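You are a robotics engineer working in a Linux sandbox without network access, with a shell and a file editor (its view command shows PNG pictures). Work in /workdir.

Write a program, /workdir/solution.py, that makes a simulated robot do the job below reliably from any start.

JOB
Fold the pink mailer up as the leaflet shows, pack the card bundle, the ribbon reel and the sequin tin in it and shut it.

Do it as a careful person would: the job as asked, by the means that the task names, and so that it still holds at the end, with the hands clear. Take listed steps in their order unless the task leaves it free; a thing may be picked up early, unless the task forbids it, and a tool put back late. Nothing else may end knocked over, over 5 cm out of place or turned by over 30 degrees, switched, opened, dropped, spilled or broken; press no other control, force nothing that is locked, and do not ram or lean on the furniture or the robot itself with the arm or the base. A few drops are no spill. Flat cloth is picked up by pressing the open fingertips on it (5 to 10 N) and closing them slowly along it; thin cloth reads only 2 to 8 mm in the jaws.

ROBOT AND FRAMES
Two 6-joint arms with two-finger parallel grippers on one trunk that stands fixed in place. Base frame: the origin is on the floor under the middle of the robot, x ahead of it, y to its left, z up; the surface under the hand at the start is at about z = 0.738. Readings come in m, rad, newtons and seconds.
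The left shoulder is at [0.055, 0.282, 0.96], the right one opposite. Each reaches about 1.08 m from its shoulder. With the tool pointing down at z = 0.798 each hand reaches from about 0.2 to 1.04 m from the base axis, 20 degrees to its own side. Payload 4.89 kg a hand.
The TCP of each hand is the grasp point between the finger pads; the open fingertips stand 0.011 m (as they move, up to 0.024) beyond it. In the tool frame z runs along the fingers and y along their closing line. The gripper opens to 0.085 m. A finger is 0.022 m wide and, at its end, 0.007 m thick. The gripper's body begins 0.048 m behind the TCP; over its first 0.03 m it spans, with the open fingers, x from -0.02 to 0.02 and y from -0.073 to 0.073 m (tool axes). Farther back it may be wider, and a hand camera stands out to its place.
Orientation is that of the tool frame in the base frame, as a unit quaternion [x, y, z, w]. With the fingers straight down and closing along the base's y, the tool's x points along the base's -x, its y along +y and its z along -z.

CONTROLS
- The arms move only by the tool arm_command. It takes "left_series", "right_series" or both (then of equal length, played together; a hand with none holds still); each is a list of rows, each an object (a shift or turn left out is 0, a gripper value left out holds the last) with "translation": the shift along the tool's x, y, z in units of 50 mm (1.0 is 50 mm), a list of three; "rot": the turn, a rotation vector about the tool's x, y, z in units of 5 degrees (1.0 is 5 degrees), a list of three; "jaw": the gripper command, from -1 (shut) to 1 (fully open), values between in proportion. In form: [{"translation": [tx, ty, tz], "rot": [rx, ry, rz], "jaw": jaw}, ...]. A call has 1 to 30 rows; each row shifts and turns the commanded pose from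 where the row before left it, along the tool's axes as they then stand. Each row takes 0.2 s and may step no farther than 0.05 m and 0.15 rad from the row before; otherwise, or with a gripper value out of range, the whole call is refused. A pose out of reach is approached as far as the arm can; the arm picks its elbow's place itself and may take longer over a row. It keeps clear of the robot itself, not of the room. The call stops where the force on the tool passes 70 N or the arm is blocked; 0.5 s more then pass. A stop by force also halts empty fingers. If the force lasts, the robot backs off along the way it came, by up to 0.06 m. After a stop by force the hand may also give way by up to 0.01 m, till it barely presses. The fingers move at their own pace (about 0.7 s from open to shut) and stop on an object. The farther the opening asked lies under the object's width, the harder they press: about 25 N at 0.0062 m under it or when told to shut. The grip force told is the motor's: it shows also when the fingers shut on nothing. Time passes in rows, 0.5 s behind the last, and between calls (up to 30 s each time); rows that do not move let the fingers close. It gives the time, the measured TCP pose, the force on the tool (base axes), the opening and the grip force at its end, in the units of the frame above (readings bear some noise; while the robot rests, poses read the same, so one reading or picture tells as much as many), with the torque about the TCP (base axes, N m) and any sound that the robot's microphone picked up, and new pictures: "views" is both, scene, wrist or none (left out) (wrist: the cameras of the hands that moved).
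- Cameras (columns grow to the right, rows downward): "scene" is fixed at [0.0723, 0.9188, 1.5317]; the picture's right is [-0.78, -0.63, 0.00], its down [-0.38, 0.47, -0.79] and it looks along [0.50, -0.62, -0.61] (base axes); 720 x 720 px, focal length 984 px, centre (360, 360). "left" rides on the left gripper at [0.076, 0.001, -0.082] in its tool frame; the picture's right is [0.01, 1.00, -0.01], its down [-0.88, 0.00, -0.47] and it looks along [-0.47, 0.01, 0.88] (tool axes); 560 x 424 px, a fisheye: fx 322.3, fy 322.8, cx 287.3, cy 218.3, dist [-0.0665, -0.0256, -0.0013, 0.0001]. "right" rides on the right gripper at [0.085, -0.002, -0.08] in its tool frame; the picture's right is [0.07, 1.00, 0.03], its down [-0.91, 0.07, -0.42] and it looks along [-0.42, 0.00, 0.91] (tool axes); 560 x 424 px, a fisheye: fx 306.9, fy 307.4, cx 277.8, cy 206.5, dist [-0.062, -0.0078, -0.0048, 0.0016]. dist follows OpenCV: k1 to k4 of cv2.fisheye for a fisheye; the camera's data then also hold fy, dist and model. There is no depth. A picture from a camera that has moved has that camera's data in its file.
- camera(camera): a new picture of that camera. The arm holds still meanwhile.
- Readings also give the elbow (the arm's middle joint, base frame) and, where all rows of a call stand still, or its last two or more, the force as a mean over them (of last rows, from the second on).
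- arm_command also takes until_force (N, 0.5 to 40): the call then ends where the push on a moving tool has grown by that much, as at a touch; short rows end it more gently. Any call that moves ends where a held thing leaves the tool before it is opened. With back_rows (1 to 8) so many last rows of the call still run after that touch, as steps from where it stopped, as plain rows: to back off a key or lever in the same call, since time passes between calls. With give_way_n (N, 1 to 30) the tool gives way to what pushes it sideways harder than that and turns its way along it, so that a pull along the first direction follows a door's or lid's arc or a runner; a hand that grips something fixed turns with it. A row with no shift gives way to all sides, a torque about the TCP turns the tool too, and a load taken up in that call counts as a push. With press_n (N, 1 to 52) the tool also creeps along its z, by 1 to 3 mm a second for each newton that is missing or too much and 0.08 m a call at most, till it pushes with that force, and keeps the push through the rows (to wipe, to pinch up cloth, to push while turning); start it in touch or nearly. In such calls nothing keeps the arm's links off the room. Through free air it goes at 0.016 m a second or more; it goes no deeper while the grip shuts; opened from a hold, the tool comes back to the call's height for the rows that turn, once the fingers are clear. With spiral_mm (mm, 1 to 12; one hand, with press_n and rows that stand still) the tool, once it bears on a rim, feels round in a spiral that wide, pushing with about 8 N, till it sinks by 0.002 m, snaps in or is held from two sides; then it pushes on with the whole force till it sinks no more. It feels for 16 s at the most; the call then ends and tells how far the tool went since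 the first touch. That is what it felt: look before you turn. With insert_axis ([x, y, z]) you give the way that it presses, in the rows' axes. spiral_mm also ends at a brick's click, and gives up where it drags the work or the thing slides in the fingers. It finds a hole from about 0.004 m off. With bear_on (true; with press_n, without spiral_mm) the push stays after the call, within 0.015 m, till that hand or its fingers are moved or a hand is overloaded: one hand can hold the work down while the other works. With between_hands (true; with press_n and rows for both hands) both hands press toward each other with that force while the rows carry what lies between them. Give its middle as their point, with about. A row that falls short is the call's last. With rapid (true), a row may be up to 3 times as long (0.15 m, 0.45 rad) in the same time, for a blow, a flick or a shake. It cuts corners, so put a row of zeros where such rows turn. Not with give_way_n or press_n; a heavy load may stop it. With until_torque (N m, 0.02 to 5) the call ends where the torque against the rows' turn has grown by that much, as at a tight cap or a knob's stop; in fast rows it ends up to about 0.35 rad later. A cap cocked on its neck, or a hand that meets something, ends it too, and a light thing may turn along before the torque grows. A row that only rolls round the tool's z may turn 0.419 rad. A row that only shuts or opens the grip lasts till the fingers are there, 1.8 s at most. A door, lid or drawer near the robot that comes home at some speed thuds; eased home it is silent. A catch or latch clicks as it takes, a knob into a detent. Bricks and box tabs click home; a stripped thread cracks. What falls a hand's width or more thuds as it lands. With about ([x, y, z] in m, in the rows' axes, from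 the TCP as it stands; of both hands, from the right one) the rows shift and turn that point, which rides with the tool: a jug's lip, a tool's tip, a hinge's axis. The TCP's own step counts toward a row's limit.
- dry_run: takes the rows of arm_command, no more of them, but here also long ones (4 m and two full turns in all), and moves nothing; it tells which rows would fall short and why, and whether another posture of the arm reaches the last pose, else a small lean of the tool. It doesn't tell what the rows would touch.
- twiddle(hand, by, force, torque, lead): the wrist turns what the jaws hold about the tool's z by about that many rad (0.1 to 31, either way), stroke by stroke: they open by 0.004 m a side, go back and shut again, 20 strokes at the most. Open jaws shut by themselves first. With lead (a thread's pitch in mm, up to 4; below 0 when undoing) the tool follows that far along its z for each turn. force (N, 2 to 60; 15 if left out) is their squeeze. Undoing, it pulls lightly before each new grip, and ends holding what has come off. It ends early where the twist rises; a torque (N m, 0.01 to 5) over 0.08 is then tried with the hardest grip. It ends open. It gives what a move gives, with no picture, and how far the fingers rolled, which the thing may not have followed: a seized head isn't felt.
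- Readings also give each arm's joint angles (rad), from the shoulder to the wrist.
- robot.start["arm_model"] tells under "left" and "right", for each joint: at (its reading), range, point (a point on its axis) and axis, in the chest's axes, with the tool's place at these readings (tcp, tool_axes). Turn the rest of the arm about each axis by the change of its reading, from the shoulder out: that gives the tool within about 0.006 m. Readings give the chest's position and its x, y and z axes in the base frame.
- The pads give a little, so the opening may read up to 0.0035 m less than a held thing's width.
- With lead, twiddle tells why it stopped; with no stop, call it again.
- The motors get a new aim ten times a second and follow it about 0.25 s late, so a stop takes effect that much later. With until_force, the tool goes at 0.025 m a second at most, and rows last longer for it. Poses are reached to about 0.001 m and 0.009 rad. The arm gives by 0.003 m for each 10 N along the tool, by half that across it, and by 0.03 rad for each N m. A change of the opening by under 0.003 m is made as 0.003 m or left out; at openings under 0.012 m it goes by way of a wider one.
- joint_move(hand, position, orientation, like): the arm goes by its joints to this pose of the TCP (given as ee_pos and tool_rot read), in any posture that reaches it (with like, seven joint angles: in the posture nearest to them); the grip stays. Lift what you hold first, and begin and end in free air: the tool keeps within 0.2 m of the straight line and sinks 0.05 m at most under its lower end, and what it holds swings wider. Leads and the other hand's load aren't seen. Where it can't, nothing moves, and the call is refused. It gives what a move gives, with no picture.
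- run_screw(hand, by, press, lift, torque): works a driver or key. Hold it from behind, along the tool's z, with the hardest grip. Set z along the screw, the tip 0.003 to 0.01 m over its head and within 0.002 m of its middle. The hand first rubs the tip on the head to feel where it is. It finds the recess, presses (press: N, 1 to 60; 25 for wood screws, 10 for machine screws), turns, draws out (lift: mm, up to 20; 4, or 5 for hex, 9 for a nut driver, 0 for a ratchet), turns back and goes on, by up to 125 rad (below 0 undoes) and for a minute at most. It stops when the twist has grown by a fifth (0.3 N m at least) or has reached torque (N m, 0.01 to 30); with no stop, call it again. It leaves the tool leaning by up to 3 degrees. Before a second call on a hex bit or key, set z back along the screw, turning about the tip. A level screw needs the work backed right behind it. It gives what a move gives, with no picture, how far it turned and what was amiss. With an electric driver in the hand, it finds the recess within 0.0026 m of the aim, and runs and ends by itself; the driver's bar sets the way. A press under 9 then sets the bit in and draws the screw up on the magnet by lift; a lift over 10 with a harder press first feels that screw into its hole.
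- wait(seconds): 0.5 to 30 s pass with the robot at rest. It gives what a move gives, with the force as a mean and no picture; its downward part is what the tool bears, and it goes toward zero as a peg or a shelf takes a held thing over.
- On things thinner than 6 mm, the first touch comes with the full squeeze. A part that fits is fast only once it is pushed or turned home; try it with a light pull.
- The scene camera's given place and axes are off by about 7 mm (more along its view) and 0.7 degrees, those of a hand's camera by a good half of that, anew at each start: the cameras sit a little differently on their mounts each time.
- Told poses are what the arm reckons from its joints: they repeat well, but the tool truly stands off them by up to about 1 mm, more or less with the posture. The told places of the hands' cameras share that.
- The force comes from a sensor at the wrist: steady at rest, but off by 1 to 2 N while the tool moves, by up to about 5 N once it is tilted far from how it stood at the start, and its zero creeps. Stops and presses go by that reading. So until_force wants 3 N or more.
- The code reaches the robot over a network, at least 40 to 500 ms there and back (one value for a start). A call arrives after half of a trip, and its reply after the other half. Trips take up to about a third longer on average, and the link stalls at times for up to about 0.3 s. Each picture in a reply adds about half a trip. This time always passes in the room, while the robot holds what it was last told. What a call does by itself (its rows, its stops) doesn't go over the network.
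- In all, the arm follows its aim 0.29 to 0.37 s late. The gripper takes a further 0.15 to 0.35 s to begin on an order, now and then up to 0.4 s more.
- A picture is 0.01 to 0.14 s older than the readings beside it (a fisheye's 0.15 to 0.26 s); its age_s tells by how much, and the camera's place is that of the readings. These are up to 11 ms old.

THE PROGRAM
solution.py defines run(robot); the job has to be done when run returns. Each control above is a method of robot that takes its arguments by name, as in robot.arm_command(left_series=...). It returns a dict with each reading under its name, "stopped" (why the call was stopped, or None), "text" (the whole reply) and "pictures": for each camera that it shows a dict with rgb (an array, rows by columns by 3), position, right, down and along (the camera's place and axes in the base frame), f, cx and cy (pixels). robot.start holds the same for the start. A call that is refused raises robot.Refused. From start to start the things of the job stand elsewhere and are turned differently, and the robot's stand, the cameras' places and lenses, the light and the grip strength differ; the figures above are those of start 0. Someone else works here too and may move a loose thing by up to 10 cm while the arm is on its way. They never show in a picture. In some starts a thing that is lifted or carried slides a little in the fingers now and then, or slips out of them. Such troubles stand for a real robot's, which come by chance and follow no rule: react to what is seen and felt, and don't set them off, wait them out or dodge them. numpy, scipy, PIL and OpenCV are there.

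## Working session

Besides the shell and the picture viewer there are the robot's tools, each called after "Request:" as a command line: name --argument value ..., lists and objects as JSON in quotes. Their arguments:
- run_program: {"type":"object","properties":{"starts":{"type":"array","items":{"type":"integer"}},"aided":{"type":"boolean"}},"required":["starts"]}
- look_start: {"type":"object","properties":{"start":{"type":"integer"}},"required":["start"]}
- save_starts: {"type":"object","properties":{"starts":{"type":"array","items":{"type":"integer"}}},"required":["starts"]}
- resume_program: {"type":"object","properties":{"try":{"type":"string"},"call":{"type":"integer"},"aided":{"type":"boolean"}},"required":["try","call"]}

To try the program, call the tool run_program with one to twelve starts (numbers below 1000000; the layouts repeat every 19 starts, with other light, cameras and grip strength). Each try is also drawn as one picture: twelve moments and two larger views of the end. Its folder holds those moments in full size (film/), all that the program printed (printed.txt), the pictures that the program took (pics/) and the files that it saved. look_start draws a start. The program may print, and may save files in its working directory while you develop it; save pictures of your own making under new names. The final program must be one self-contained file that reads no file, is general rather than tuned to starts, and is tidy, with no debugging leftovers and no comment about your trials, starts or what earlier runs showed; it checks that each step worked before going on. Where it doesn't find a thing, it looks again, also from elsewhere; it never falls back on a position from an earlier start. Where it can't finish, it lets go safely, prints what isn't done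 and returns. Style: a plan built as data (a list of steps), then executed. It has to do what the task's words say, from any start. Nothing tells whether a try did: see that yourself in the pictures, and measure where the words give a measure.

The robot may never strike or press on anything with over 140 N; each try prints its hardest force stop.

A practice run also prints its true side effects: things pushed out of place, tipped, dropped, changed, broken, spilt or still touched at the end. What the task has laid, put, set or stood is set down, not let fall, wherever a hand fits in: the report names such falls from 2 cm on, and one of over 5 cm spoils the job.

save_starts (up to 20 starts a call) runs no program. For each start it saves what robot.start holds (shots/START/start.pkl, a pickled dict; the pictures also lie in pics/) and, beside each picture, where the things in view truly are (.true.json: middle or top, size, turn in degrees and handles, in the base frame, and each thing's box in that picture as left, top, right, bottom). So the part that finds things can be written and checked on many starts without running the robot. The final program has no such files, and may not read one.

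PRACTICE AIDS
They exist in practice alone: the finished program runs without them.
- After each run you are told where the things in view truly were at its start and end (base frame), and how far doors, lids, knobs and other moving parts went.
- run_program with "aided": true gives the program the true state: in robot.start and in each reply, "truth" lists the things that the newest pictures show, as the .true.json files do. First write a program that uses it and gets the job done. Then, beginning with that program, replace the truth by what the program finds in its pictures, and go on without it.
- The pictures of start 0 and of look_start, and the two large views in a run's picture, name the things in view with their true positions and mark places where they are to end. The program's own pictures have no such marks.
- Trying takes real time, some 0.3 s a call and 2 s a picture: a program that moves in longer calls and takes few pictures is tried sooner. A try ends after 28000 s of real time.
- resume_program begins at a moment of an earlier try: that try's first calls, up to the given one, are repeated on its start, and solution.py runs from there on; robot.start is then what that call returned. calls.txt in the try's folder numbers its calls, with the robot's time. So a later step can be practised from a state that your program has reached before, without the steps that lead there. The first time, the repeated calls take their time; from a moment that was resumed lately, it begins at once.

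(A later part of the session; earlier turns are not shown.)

View /workdir/pics/a.png

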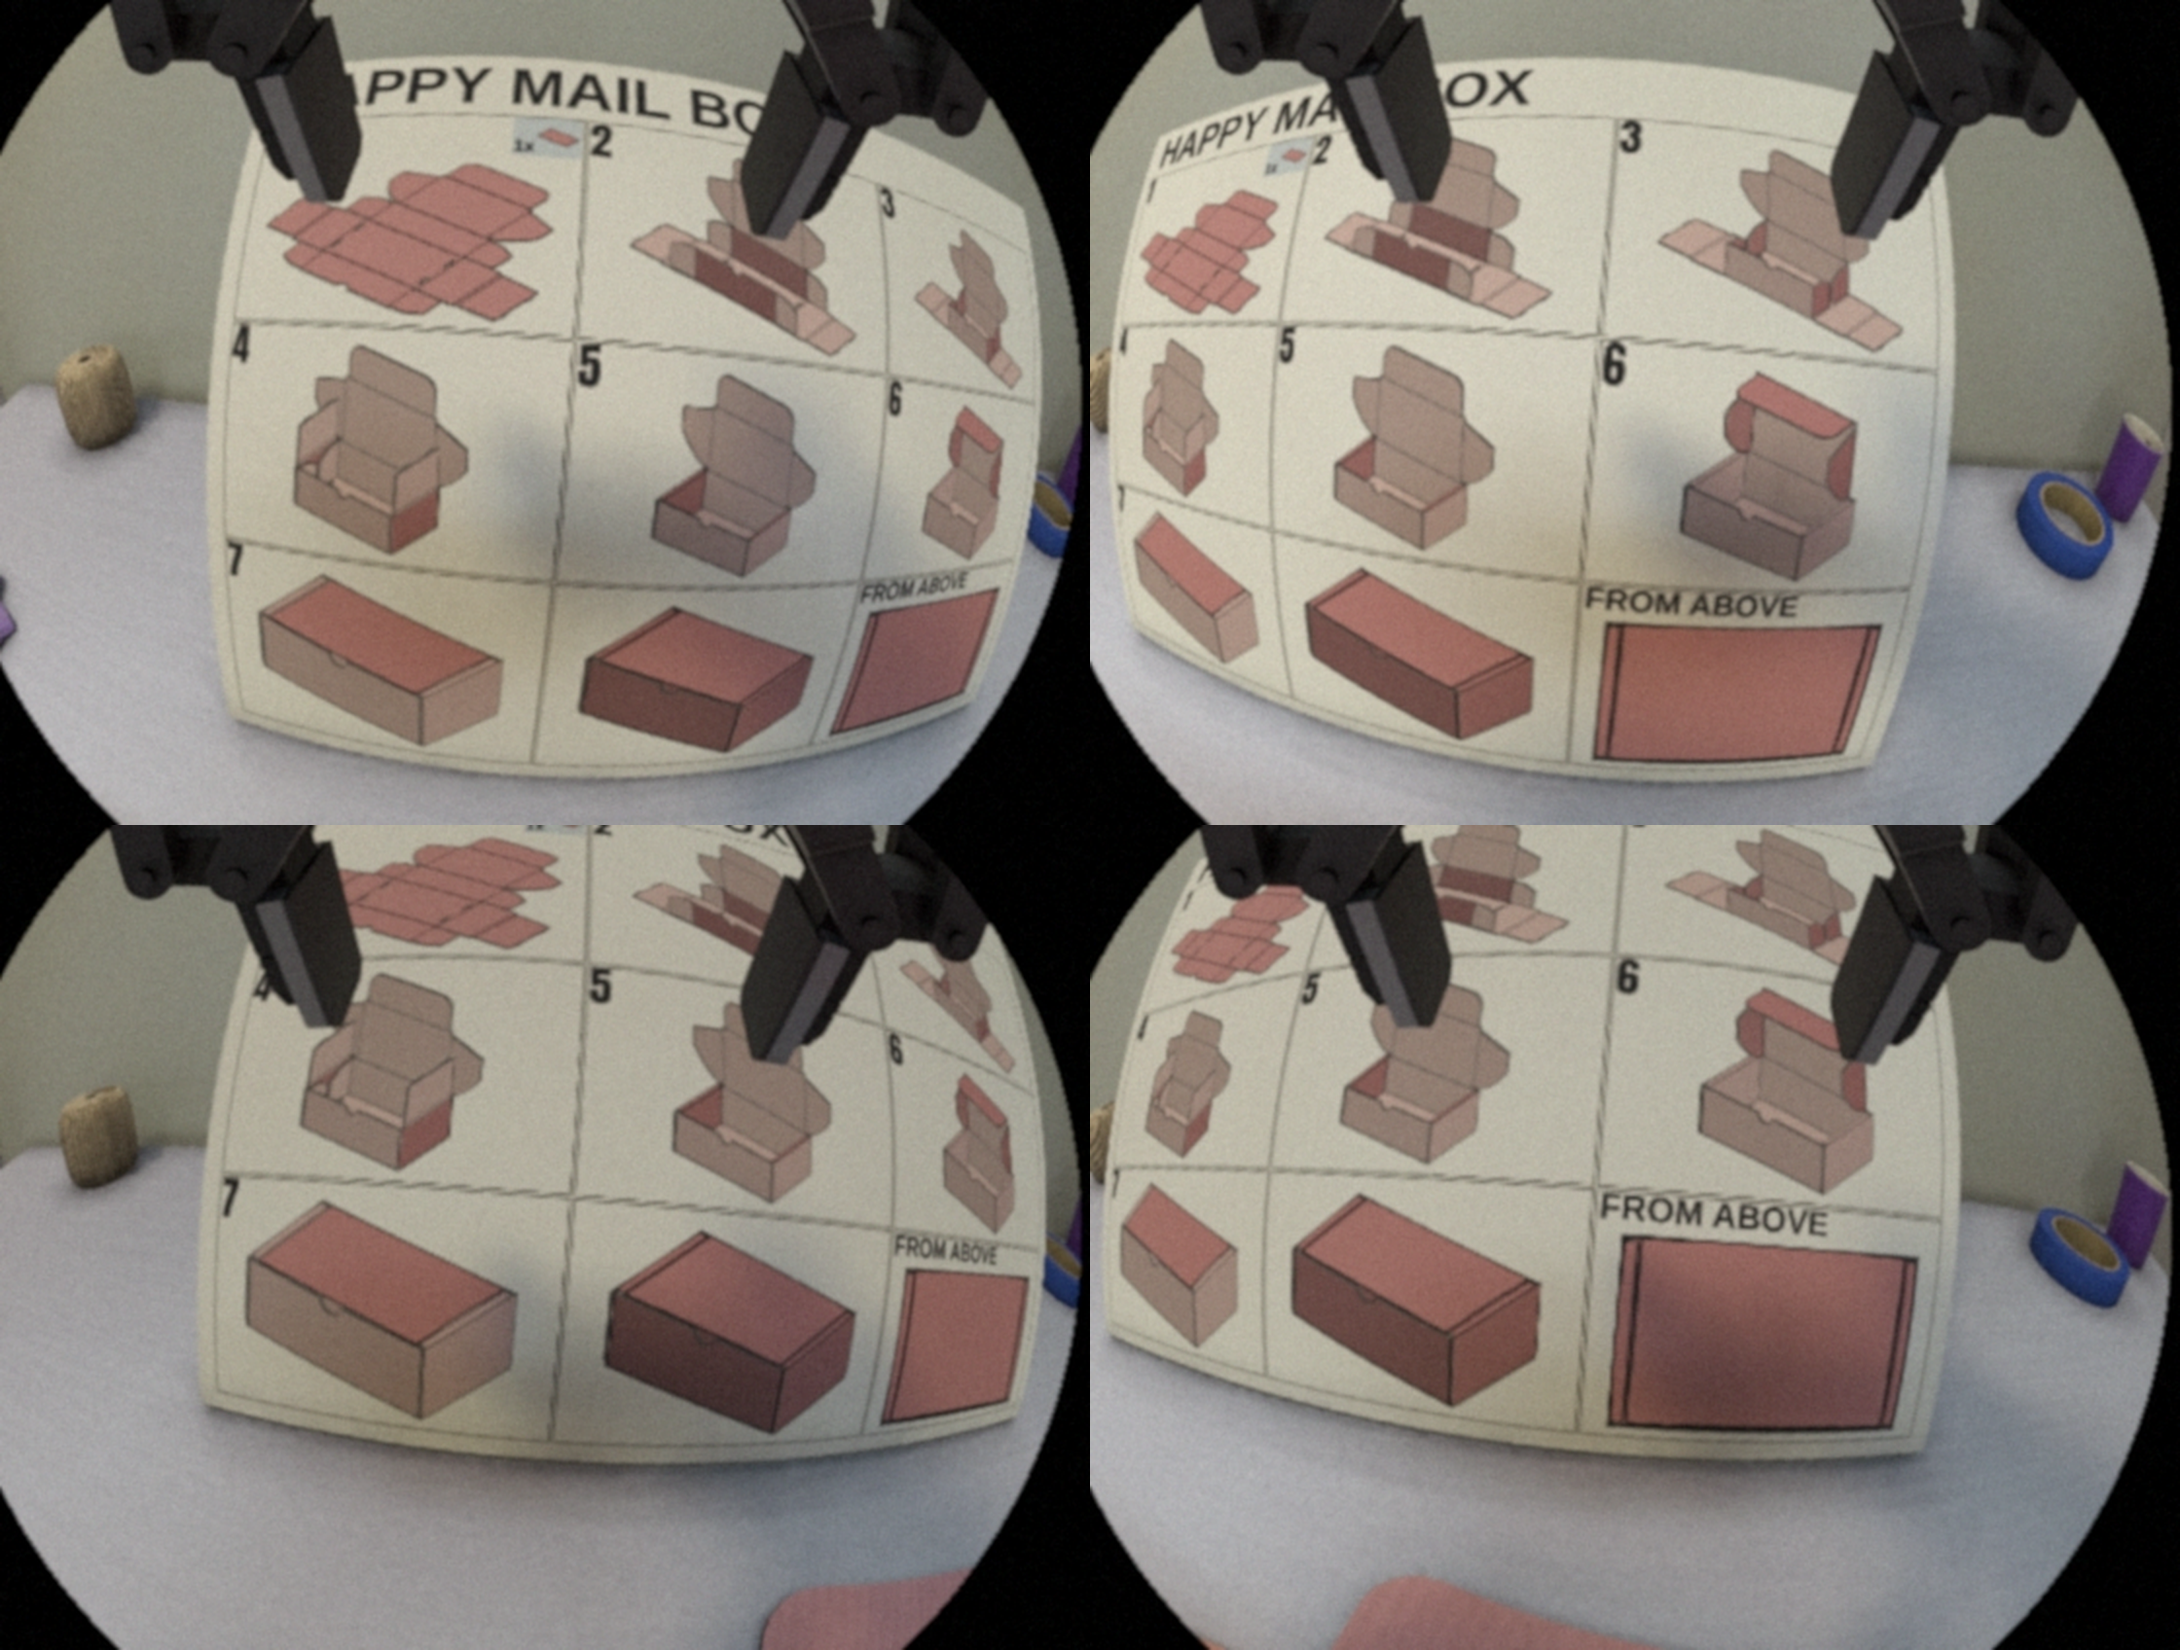

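View /workdir/pics/b.png

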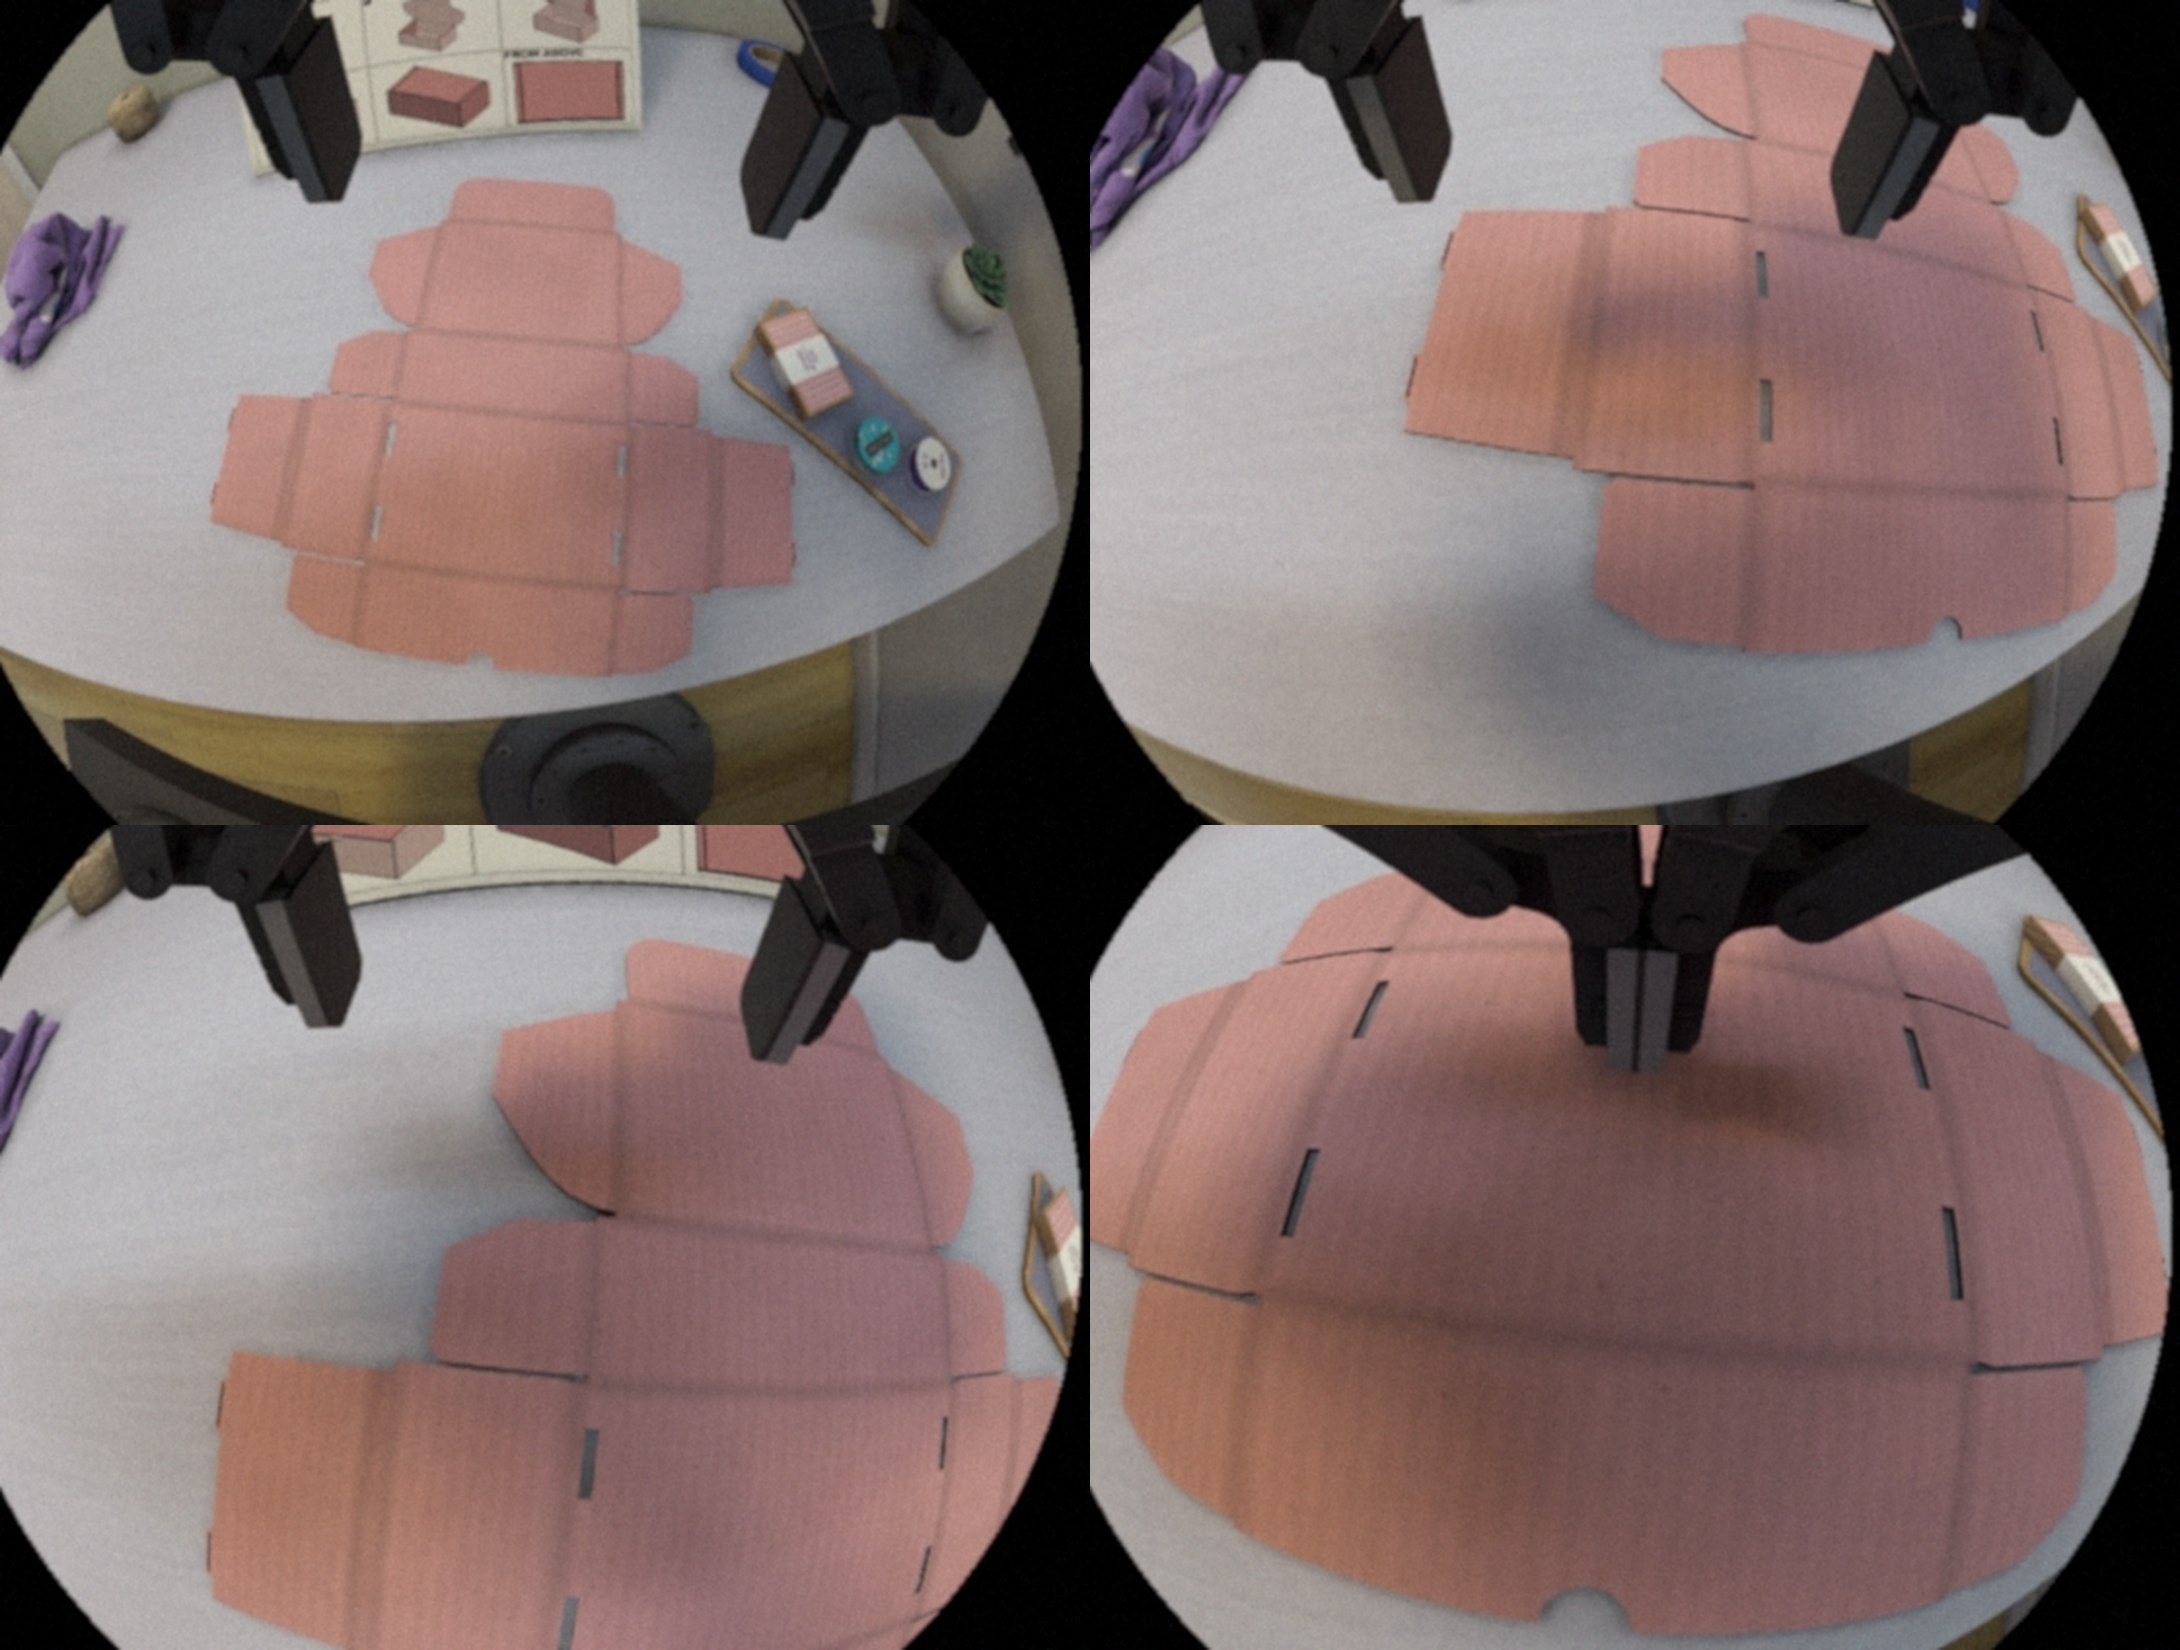

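```bash
cd /workdir; cat > dev/geo.py <<'EOF'
import json,numpy as np
rows=[]
for s in range(19):
    seen={}
    for c in ['scene','left','right']:
        for t in json.load(open(f'shots/{s}/pics/000_{c}.true.json'))['things']:
            seen[t['name'].replace('pink mailer','').strip()]=t
    m=seen['']; a=np.radians(m['yaw']+90)
    c=np.array(m['centre'][:2])
    d=np.array(seen['back wall']['centre'][:2])-seen['front wall']['centre'][:2] if 'front wall' in seen and 'back wall' in seen else None
    if d is not None: a=np.arctan2(d[1],d[0])
    R=np.array([[np.cos(a),np.sin(a)],[-np.sin(a),np.cos(a)]])
    L,W=np.array(m['size'][:2])*1000
    loc=lambda p:R@(np.array(p[:2])-c)*1000
    H=2*(loc(seen['back wall']['centre'])[0]-W/2)
    out=f'{s:2d} c=({c[0]:.2f},{c[1]:.2f}) a={np.degrees(a):4.0f} L={L:.0f} W={W:.0f} H={H:.0f} |'
    for k,ref in [('front ear',(-W/2-H/2,L/2)),('back ear',(W/2+H/2,L/2)),('wall top',(0,L/2+H)),('inner wall',(0,L/2+H)),('lid wing',(W+H,L/2))]:
        for sd,sg in (('left ',1),('right ',-1)):
            if sd+k in seen:
                t=seen[sd+k]; p=loc(t['pivot'])*[1,sg]; q=loc(t['centre'])*[1,sg]
                out+=f' {k[:7]} p({p[0]-ref[0]:.1f},{p[1]-ref[1]:.1f}) c({q[0]-p[0]:.1f},{q[1]-p[1]:.1f})'; break
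    for k,ref in [('lid',W/2+H),('tuck flap',W*1.5+H)]:
        if k in seen:
            t=seen[k]; p=loc(t['pivot']); q=loc(t['centre']); out+=f' {k[:4]} p{p[0]-ref:.1f} c{q[0]-p[0]:.1f}'
    print(out)
EOF
python3 dev/geo.py
cat > dev/cam.py <<'EOF'
import numpy as np, json, cv2
from PIL import Image
def load(f):
    d=json.load(open(f.replace('.png','.json'))); d['rgb']=np.array(Image.open(f).convert('RGB')); return d
def project(c,P):
    d=np.asarray(P,float)-c['position']; x,y,z=d@np.array(c['right']),d@np.array(c['down']),d@np.array(c['along'])
    if c.get('model')=='fisheye':
        r=np.hypot(x,y)+1e-12; t=np.arctan2(r,z); k=c['dist']; td=t*(1+k[0]*t**2+k[1]*t**4+k[2]*t**6+k[3]*t**8)
        td=np.where(t>1.25,9,td)
        return np.stack([c['cx']+c['f']*td*x/r,c['cy']+c.get('fy',c['f'])*td*y/r],-1)
    return np.stack([c['cx']+c['f']*x/z,c['cy']+c['f']*y/z],-1)
def rect(c,o,a,z,ur,vr,res):
    u=np.arange(ur[1],ur[0],-res); v=np.arange(vr[1],vr[0],-res)
    V,U=np.meshgrid(v,u)
    P=np.stack([o[0]+U*np.cos(a)-V*np.sin(a),o[1]+U*np.sin(a)+V*np.cos(a),np.full(U.shape,z)],-1)
    m=project(c,P).astype(np.float32)
    return cv2.remap(c['rgb'],m[...,0],m[...,1],cv2.INTER_CUBIC)
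EOF
python3 -c "
import sys; sys.path.insert(0,'dev')
from cam import *
ims=[]
for f,ur in [('008',(0.03,0.32)),('007',(-0.14,0.15))]:
    c=load(f'runs/002_start4/pics/{f}_left.png')
    vr=(-0.02,0.24);res=0.00025
    im=rect(c,(0.4267,0.2203),np.radians(-0.55),0.7385,ur,vr,res)
    for u in np.arange(-0.14,0.33,0.02):
        y=int(round((ur[1]-u)/res)); cv2.putText(im,f'{u*1000:.0f}',(0,y),0,0.5,(0,0,255))
        for v in np.arange(0,0.24,0.02):
            x=int(round((vr[1]-v)/res)); cv2.drawMarker(im,(x,y),(0,0,255),0,7); cv2.putText(im,f'{v*1000:.0f}',(x,15),0,0.5,(0,0,255))
    ims.append(im)
Image.fromarray(np.hstack(ims)).save('pics/a.png')
"
```

```text
 0 c=(0.60,0.19) a=   2 L=203 W=128 H=64 | front e p(0.6,-2.9) c(2.0,27.9) back ea p(-0.4,-2.9) c(-1.0,28.1) wall to p(0.0,-1.5) c(0.1,4.0) inner w p(0.3,5.5) c(0.1,31.0) lid win p(-4.7,-11.3) c(1.8,22.9)
 1 c=(0.64,0.17) a=   2 L=187 W=126 H=62 | front e p(-1.6,-2.9) c(2.0,27.9) back ea p(0.4,-3.0) c(-2.0,28.1) wall to p(-1.2,0.5) c(0.1,4.0) inner w p(-0.9,7.5) c(0.2,31.0) lid win p(-2.9,-10.3) c(1.9,22.9)
 2 c=(0.71,0.21) a=   0 L=193 W=123 H=75 | front e p(-1.0,-3.5) c(2.0,28.0) back ea p(1.0,-3.5) c(-2.0,28.0) wall to p(0.0,-0.5) c(0.0,4.0) inner w p(0.0,6.5) c(0.0,37.0)
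 3 c=(0.54,0.06) a=  29 L=184 W=125 H=66 | back ea p(0.2,-2.1) c(-2.8,27.9) wall to p(-0.9,-0.6) c(-0.3,3.6) inner w p(-0.6,6.1) c(-0.4,32.2) lid win p(-4.2,-9.1) c(1.9,24.1) lid p-0.6 c60.9 tuck p-3.8 c30.0
 4 c=(0.43,0.22) a=  -1 L=182 W=120 H=62 | back ea p(0.5,-2.4) c(-2.5,27.0) wall to p(-1.7,2.0) c(-0.1,3.0) inner w p(-1.8,9.0) c(-0.5,31.0) lid win p(-3.4,-8.9) c(1.6,23.0) lid p1.0 c58.0 tuck p-3.0 c29.0
 5 c=(0.68,0.25) a=  28 L=200 W=120 H=74 | front e p(-1.4,-3.8) c(2.0,27.2) wall to p(-0.9,-0.5) c(0.5,3.1) inner w p(-0.8,6.2) c(-0.1,36.2)
 6 c=(0.76,0.20) a=  41 L=198 W=124 H=77 | front e p(0.3,-2.6) c(3.0,27.9) back ea p(0.4,-3.9) c(-2.0,28.2) wall to p(0.4,-1.9) c(0.5,3.6) inner w p(0.6,4.5) c(0.2,36.9) lid win p(-4.8,-11.3) c(2.2,28.5) lid p-1.8 c61.0
 7 c=(0.57,0.38) a=  11 L=210 W=123 H=68 | front e p(-1.7,-4.5) c(2.2,28.1) back ea p(0.6,-3.9) c(-1.9,27.8) wall to p(-0.3,-0.1) c(-0.4,3.1) inner w p(-0.2,6.0) c(-0.8,33.7) lid win p(-2.6,-10.9) c(1.6,25.1) lid p0.7 c60.0 tuck p-2.3 c30.6
 8 c=(0.47,0.07) a=  11 L=194 W=116 H=73 | back ea p(1.1,-3.5) c(-2.1,25.9) lid win p(-3.4,-11.9) c(2.2,27.1) lid p-0.8 c56.9 tuck p-3.9 c32.6
 9 c=(0.52,0.18) a= -33 L=206 W=116 H=70 | front e p(-0.2,-2.9) c(1.8,26.3) back ea p(1.2,-2.6) c(-2.6,25.8) wall to p(0.5,0.5) c(0.0,3.6) inner w p(-0.3,7.2) c(-0.1,34.7) lid win p(-2.8,-10.9) c(1.8,26.3)
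10 c=(0.44,0.12) a= -49 L=202 W=113 H=66 | front e p(0.9,-3.0) c(1.0,25.6) back ea p(-0.4,-3.3) c(-1.8,25.4) wall to p(0.5,-1.4) c(-0.2,2.8) inner w p(0.8,5.0) c(-0.1,31.9) lid win p(-4.0,-11.5) c(1.9,23.5) lid p-1.5 c56.0
11 c=(0.53,0.10) a= -68 L=209 W=129 H=73 | front e p(-0.1,-3.2) c(1.1,28.8) back ea p(-0.1,-2.3) c(-2.4,28.1) wall to p(-0.5,-0.6) c(0.2,3.2) tuck p-4.0 c31.4
12 c=(0.57,0.20) a=  13 L=210 W=119 H=68 | front e p(-0.1,-3.4) c(1.0,26.5) back ea p(0.8,-3.6) c(-1.9,27.1) wall to p(-0.2,-0.3) c(-0.3,3.1) inner w p(0.6,7.0) c(-0.4,32.8) lid p-0.2 c58.7
13 c=(0.54,0.12) a=  27 L=197 W=118 H=73 | front e p(-1.5,-2.9) c(2.0,25.9) back ea p(-0.6,-2.2) c(-2.0,26.8) wall to p(-1.4,-0.6) c(-0.4,3.6) inner w p(-1.3,6.1) c(-0.6,36.2) lid win p(-4.7,-9.6) c(1.5,27.3) lid p-1.4 c58.6 tuck p-3.5 c32.6
14 c=(0.40,0.27) a=  21 L=188 W=125 H=70 | back ea p(0.6,-3.1) c(-2.2,27.6) wall to p(0.3,-1.3) c(0.1,3.2) inner w p(0.6,5.0) c(-0.1,33.2) lid win p(-4.5,-10.7) c(1.1,25.3) lid p-1.8 c61.1 tuck p-4.6 c30.1
15 c=(0.50,0.09) a=  -1 L=202 W=124 H=70 | front e p(-0.0,-3.0) c(1.7,28.0) back ea p(-0.0,-3.0) c(-2.3,28.0) wall to p(0.2,0.0) c(-0.0,3.0) inner w p(0.2,6.0) c(-0.4,35.0) lid p-1.0 c61.0
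16 c=(0.51,0.20) a=  19 L=190 W=117 H=71 | front e p(0.6,-3.6) c(2.8,26.5) back ea p(-0.0,-3.6) c(-1.6,25.9) wall to p(0.4,-2.0) c(0.0,3.2) inner w p(0.4,4.3) c(0.0,33.8) lid win p(-4.9,-12.1) c(2.5,25.6) lid p-1.6 c56.9
17 c=(0.65,0.26) a= -15 L=211 W=128 H=71 | front e p(-0.9,-3.3) c(2.6,28.7) back ea p(0.9,-3.3) c(-1.6,28.4) wall to p(1.2,-0.6) c(-0.2,3.2) inner w p(0.9,5.7) c(0.2,35.2)
18 c=(0.51,0.07) a=  30 L=185 W=120 H=73 | front e p(0.0,-2.9) c(1.9,26.6) back ea p(1.4,-2.5) c(-2.7,27.1) wall to p(0.5,-1.7) c(0.2,3.6) lid p-0.5 c59.2
```

View /workdir/pics/a.png

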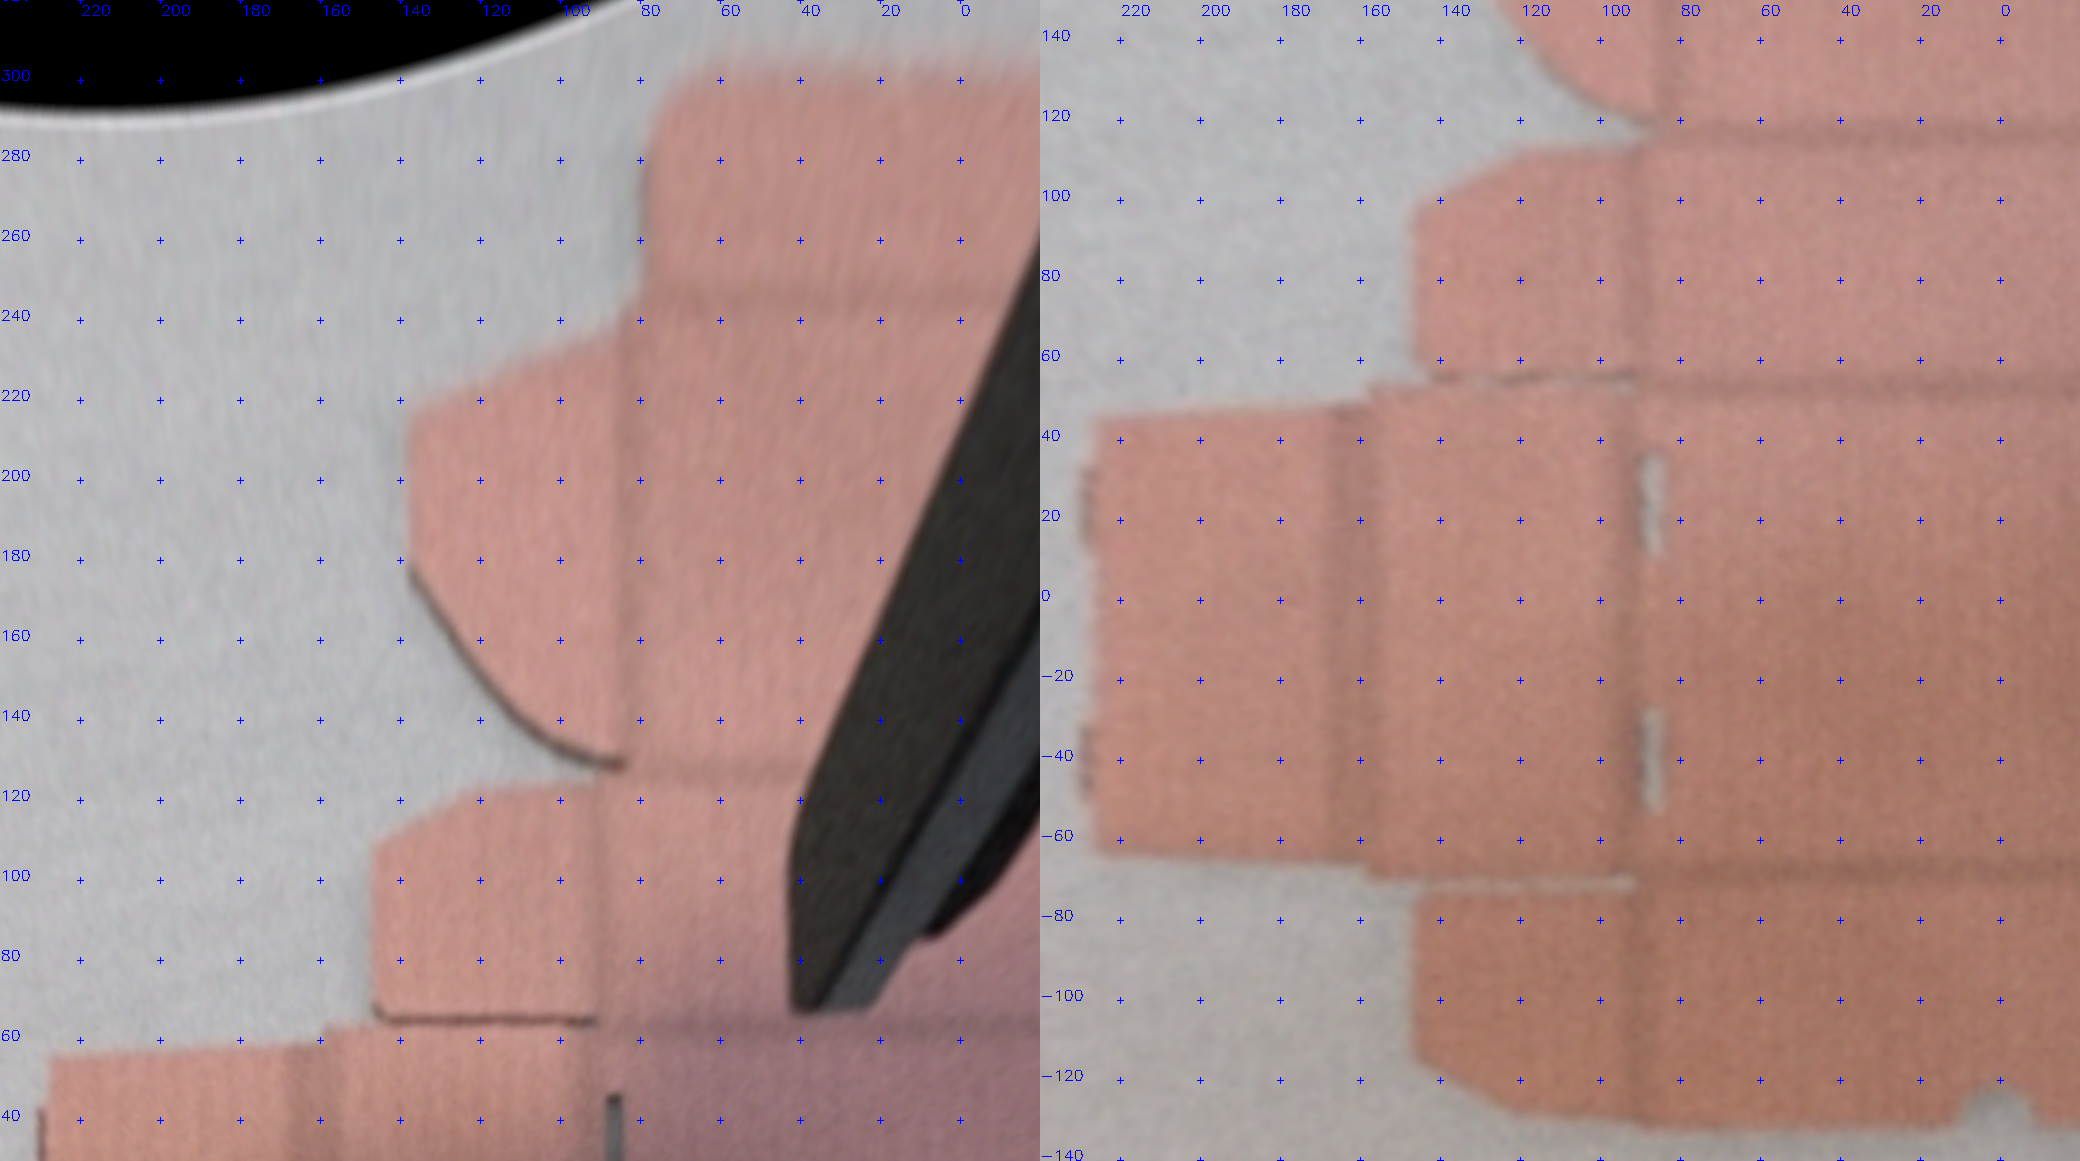

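```bash
cd /workdir
cat > dev/base1.py <<'EOF'
import numpy as np, json, pickle, time
from scipy.spatial.transform import Rotation as Rot
HANDS=('left','right')
UP=np.array([0,0,1.0])
rad=np.radians
def unit(v):
    v=np.asarray(v,float); return v/np.linalg.norm(v)
def frame(z,y=None,x=None):
    z=unit(z)
    if y is None: y=np.cross(z,x)
    y=np.asarray(y,float); y=unit(y-z*(y@z)); return np.column_stack([np.cross(y,z),y,z])
def turn(axis,deg): return Rot.from_rotvec(unit(axis)*rad(deg)).as_matrix()
def jaw(w): return float(np.clip(w/0.0425-1,-1,1))
class Bot:
    def __init__(s,robot):
        s.r=robot; s.last=robot.start; s.cmd={}; s.T={}; s.n=0
        s.note(robot.start); s.sync()
    def note(s,r):
        s.last=r; s.fresh=set()
        for t in r.get('truth',[]):
            k=t['name'].replace('pink mailer','').strip(); s.T[k]=t; s.fresh.add(k)
    def sync(s,hs=HANDS):
        for h in hs: s.cmd[h]=s.pose(h)
    def pose(s,h):
        return np.array(s.last[h+'_ee_pos'],float),Rot.from_quat(s.last[h+'_tool_rot']).as_matrix()
    def count(s,a,b,step,rstep):
        return max(1,int(np.ceil(max(np.linalg.norm(b[0]-a[0])/step,Rot.from_matrix(a[1].T@b[1]).magnitude()/rstep))))
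    def seg(s,h,w,n):
        p,R=s.cmd[h]; out=[]
        q,Q=np.array(w[0],float),w[1]; j=w[2] if len(w)>2 else None
        rv=Rot.from_matrix(R.T@Q).as_rotvec(); d=(q-p)/n
        for i in range(n):
            row={'translation':list(map(float,R.T@d/0.05)),'rot':list(map(float,np.degrees(rv/n)/5))}
            if j is not None: row['jaw']=jaw(j)
            out.append(row); p=p+d; R=R@Rot.from_rotvec(rv/n).as_matrix()
        s.cmd[h]=(p,R); return out
    def go(s,step=0.04,rstep=0.14,views=None,settle=0,left=None,right=None,**kw):
        W={h:w for h,w in (('left',left),('right',right)) if w}
        rows={h:[] for h in W}
        for i in range(max(map(len,W.values()))):
            w={h:W[h][min(i,len(W[h])-1)] for h in W}
            n=max(s.count(s.cmd[h],w[h],step,rstep) for h in W)
            for h in W: rows[h]+=s.seg(h,w[h],n)
        for h in W: rows[h]+=[{}]*settle
        N=len(rows[h])
        for i in range(0,N,30):
            k=dict(kw)
            if views and i+30>=N: k['views']=views
            s.note(s.r.arm_command(**{h+'_series':rows[h][i:i+30] for h in W},**k)); s.n+=1
            extra=[l for l in s.last['text'].split('\n') if not l.startswith(('time','left_','right_','chest','left joints','right joints'))]
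            if extra: print('  !',s.n,' | '.join(e[:160] for e in extra))
            if s.last['stopped']:
                s.sync(W); break
        return s.last
    def joints(s):
        ab={'front wall':'F','back wall':'B','lid':'lid','tuck flap':'tuck'}
        for sd in ('left','right'):
            for k,v in (('front ear','fe'),('back ear','be'),('outer wall','o'),('wall top','t'),('inner wall','i'),('lid wing','w')): ab[sd+' '+k]=sd[0].upper()+v
        out=' '.join(f"{v}={s.T[k]['now']:.0f}" for k,v in ab.items() if k in s.fresh and abs(s.T[k]['now'])>=0.5)
        if '' in s.fresh:
            m=s.T['']; out+=f" | {m['centre']} {m['yaw']+90:.0f} t{m['tilt']}"
        return out
    def log(s,tag,M=None):
        o=f'{s.n} {tag}: '
        for h in HANDS:
            f=np.array(s.last[h+'_ft_force']); e=(s.pose(h)[0]-s.cmd[h][0])*1000
            if M: f=M.R.T@f; e=M.R.T@e
            o+=f"{h[0]} F({f[0]:.1f},{f[1]:.1f},{f[2]:.1f}) e({e[0]:.1f},{e[1]:.1f},{e[2]:.1f}) o{s.last[h+'_opening']*1000:.0f}; "
        print(o+s.joints())
class Box:
    def __init__(s,c,a,z,L,W,H):
        s.o=np.array([c[0],c[1],z]); s.R=turn(UP,a); s.L,s.W,s.H=L,W,H
    def P(s,p): return s.o+s.R@np.asarray(p,float)
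    def at(s,p,R,off=(0,0,0.024),j=None):
        """tool pose that has the tool point off at p (box frame), tool axes R (box frame)"""
        Q=s.R@R; return (s.P(p)-Q@np.asarray(off,float),Q,j)
U=np.array([1.,0,0]); V=np.array([0,1.,0])
EOF
cat > dev/e1.py <<'EOF'
def run(robot):
    b=Bot(robot); M=Box((0.604,0.190),2.0,0.738,0.2035,0.128,0.063); W,H,L=M.W,M.H,M.L
    t0=time.time()
    # left holds, leaning left; right lifts the front wall
    Rl=turn(U,-35)@frame(-UP,y=V)
    b.go(left=[M.at([0.02,0.07,0.03],Rl,j=0)],settle=2); b.log('above',M)
    b.go(left=[M.at([0.02,0.07,-0.002],Rl)],step=0.004,until_force=4); b.log('touch',M)
    p,R=b.pose('left'); print('tip z',(p+R@[0,0.007,0.024])[2],(p+R@[0,-0.007,0.024])[2])
    b.go(left=[(p-UP*0.003,R)],settle=2); b.log('press',M)
    # right: open, closing line along u, camera to the right (-v)
    R0=frame(-UP,x=-V); print(R0)
    sg=np.sign(R0[:,1]@-U)
    Rr=turn(V,-8)@R0
    off=(0,sg*0.0425,0.011)
    e=-W/2-H; v=-0.05
    b.go(right=[M.at([e-0.008,v-0.1,0.2],Rr,off,0.085),M.at([e-0.008,v,0.015],Rr,off,0.085)],settle=2); b.log('above',M)
    b.go(right=[M.at([e-0.008,v,-0.005],Rr,off)],step=0.002,until_force=3); b.log('touch',M)
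    p,R=b.pose('right'); q=M.R.T@(p+R@off-M.o); print('tip',q)
    z=q[2]+0.0005
    b.go(right=[M.at([e-0.008,v,z],Rr,off)],settle=2,views='both'); b.log('up',M)
    for d in (-2,-1,0,1,2):
        b.go(right=[M.at([e+d/1000,v,z],Rr,off)],settle=2); b.log(f'in{d}',M)
    for a in (3,6,10,15,20,30,40,50):
        r=H-0.002
        b.go(right=[M.at([-W/2-r*np.cos(rad(a)),v,z+r*np.sin(rad(a))],Rr,off)],step=0.003,settle=2); b.log(f'arc{a}',M)
    b.go(right=[b.cmd['right']],views='both'); b.log('end',M)
    print(time.time()-t0)
EOF
cat dev/base1.py dev/e1.py > solution.py; pip list 2>/dev/null | head -40
```

```text
(no output)
```

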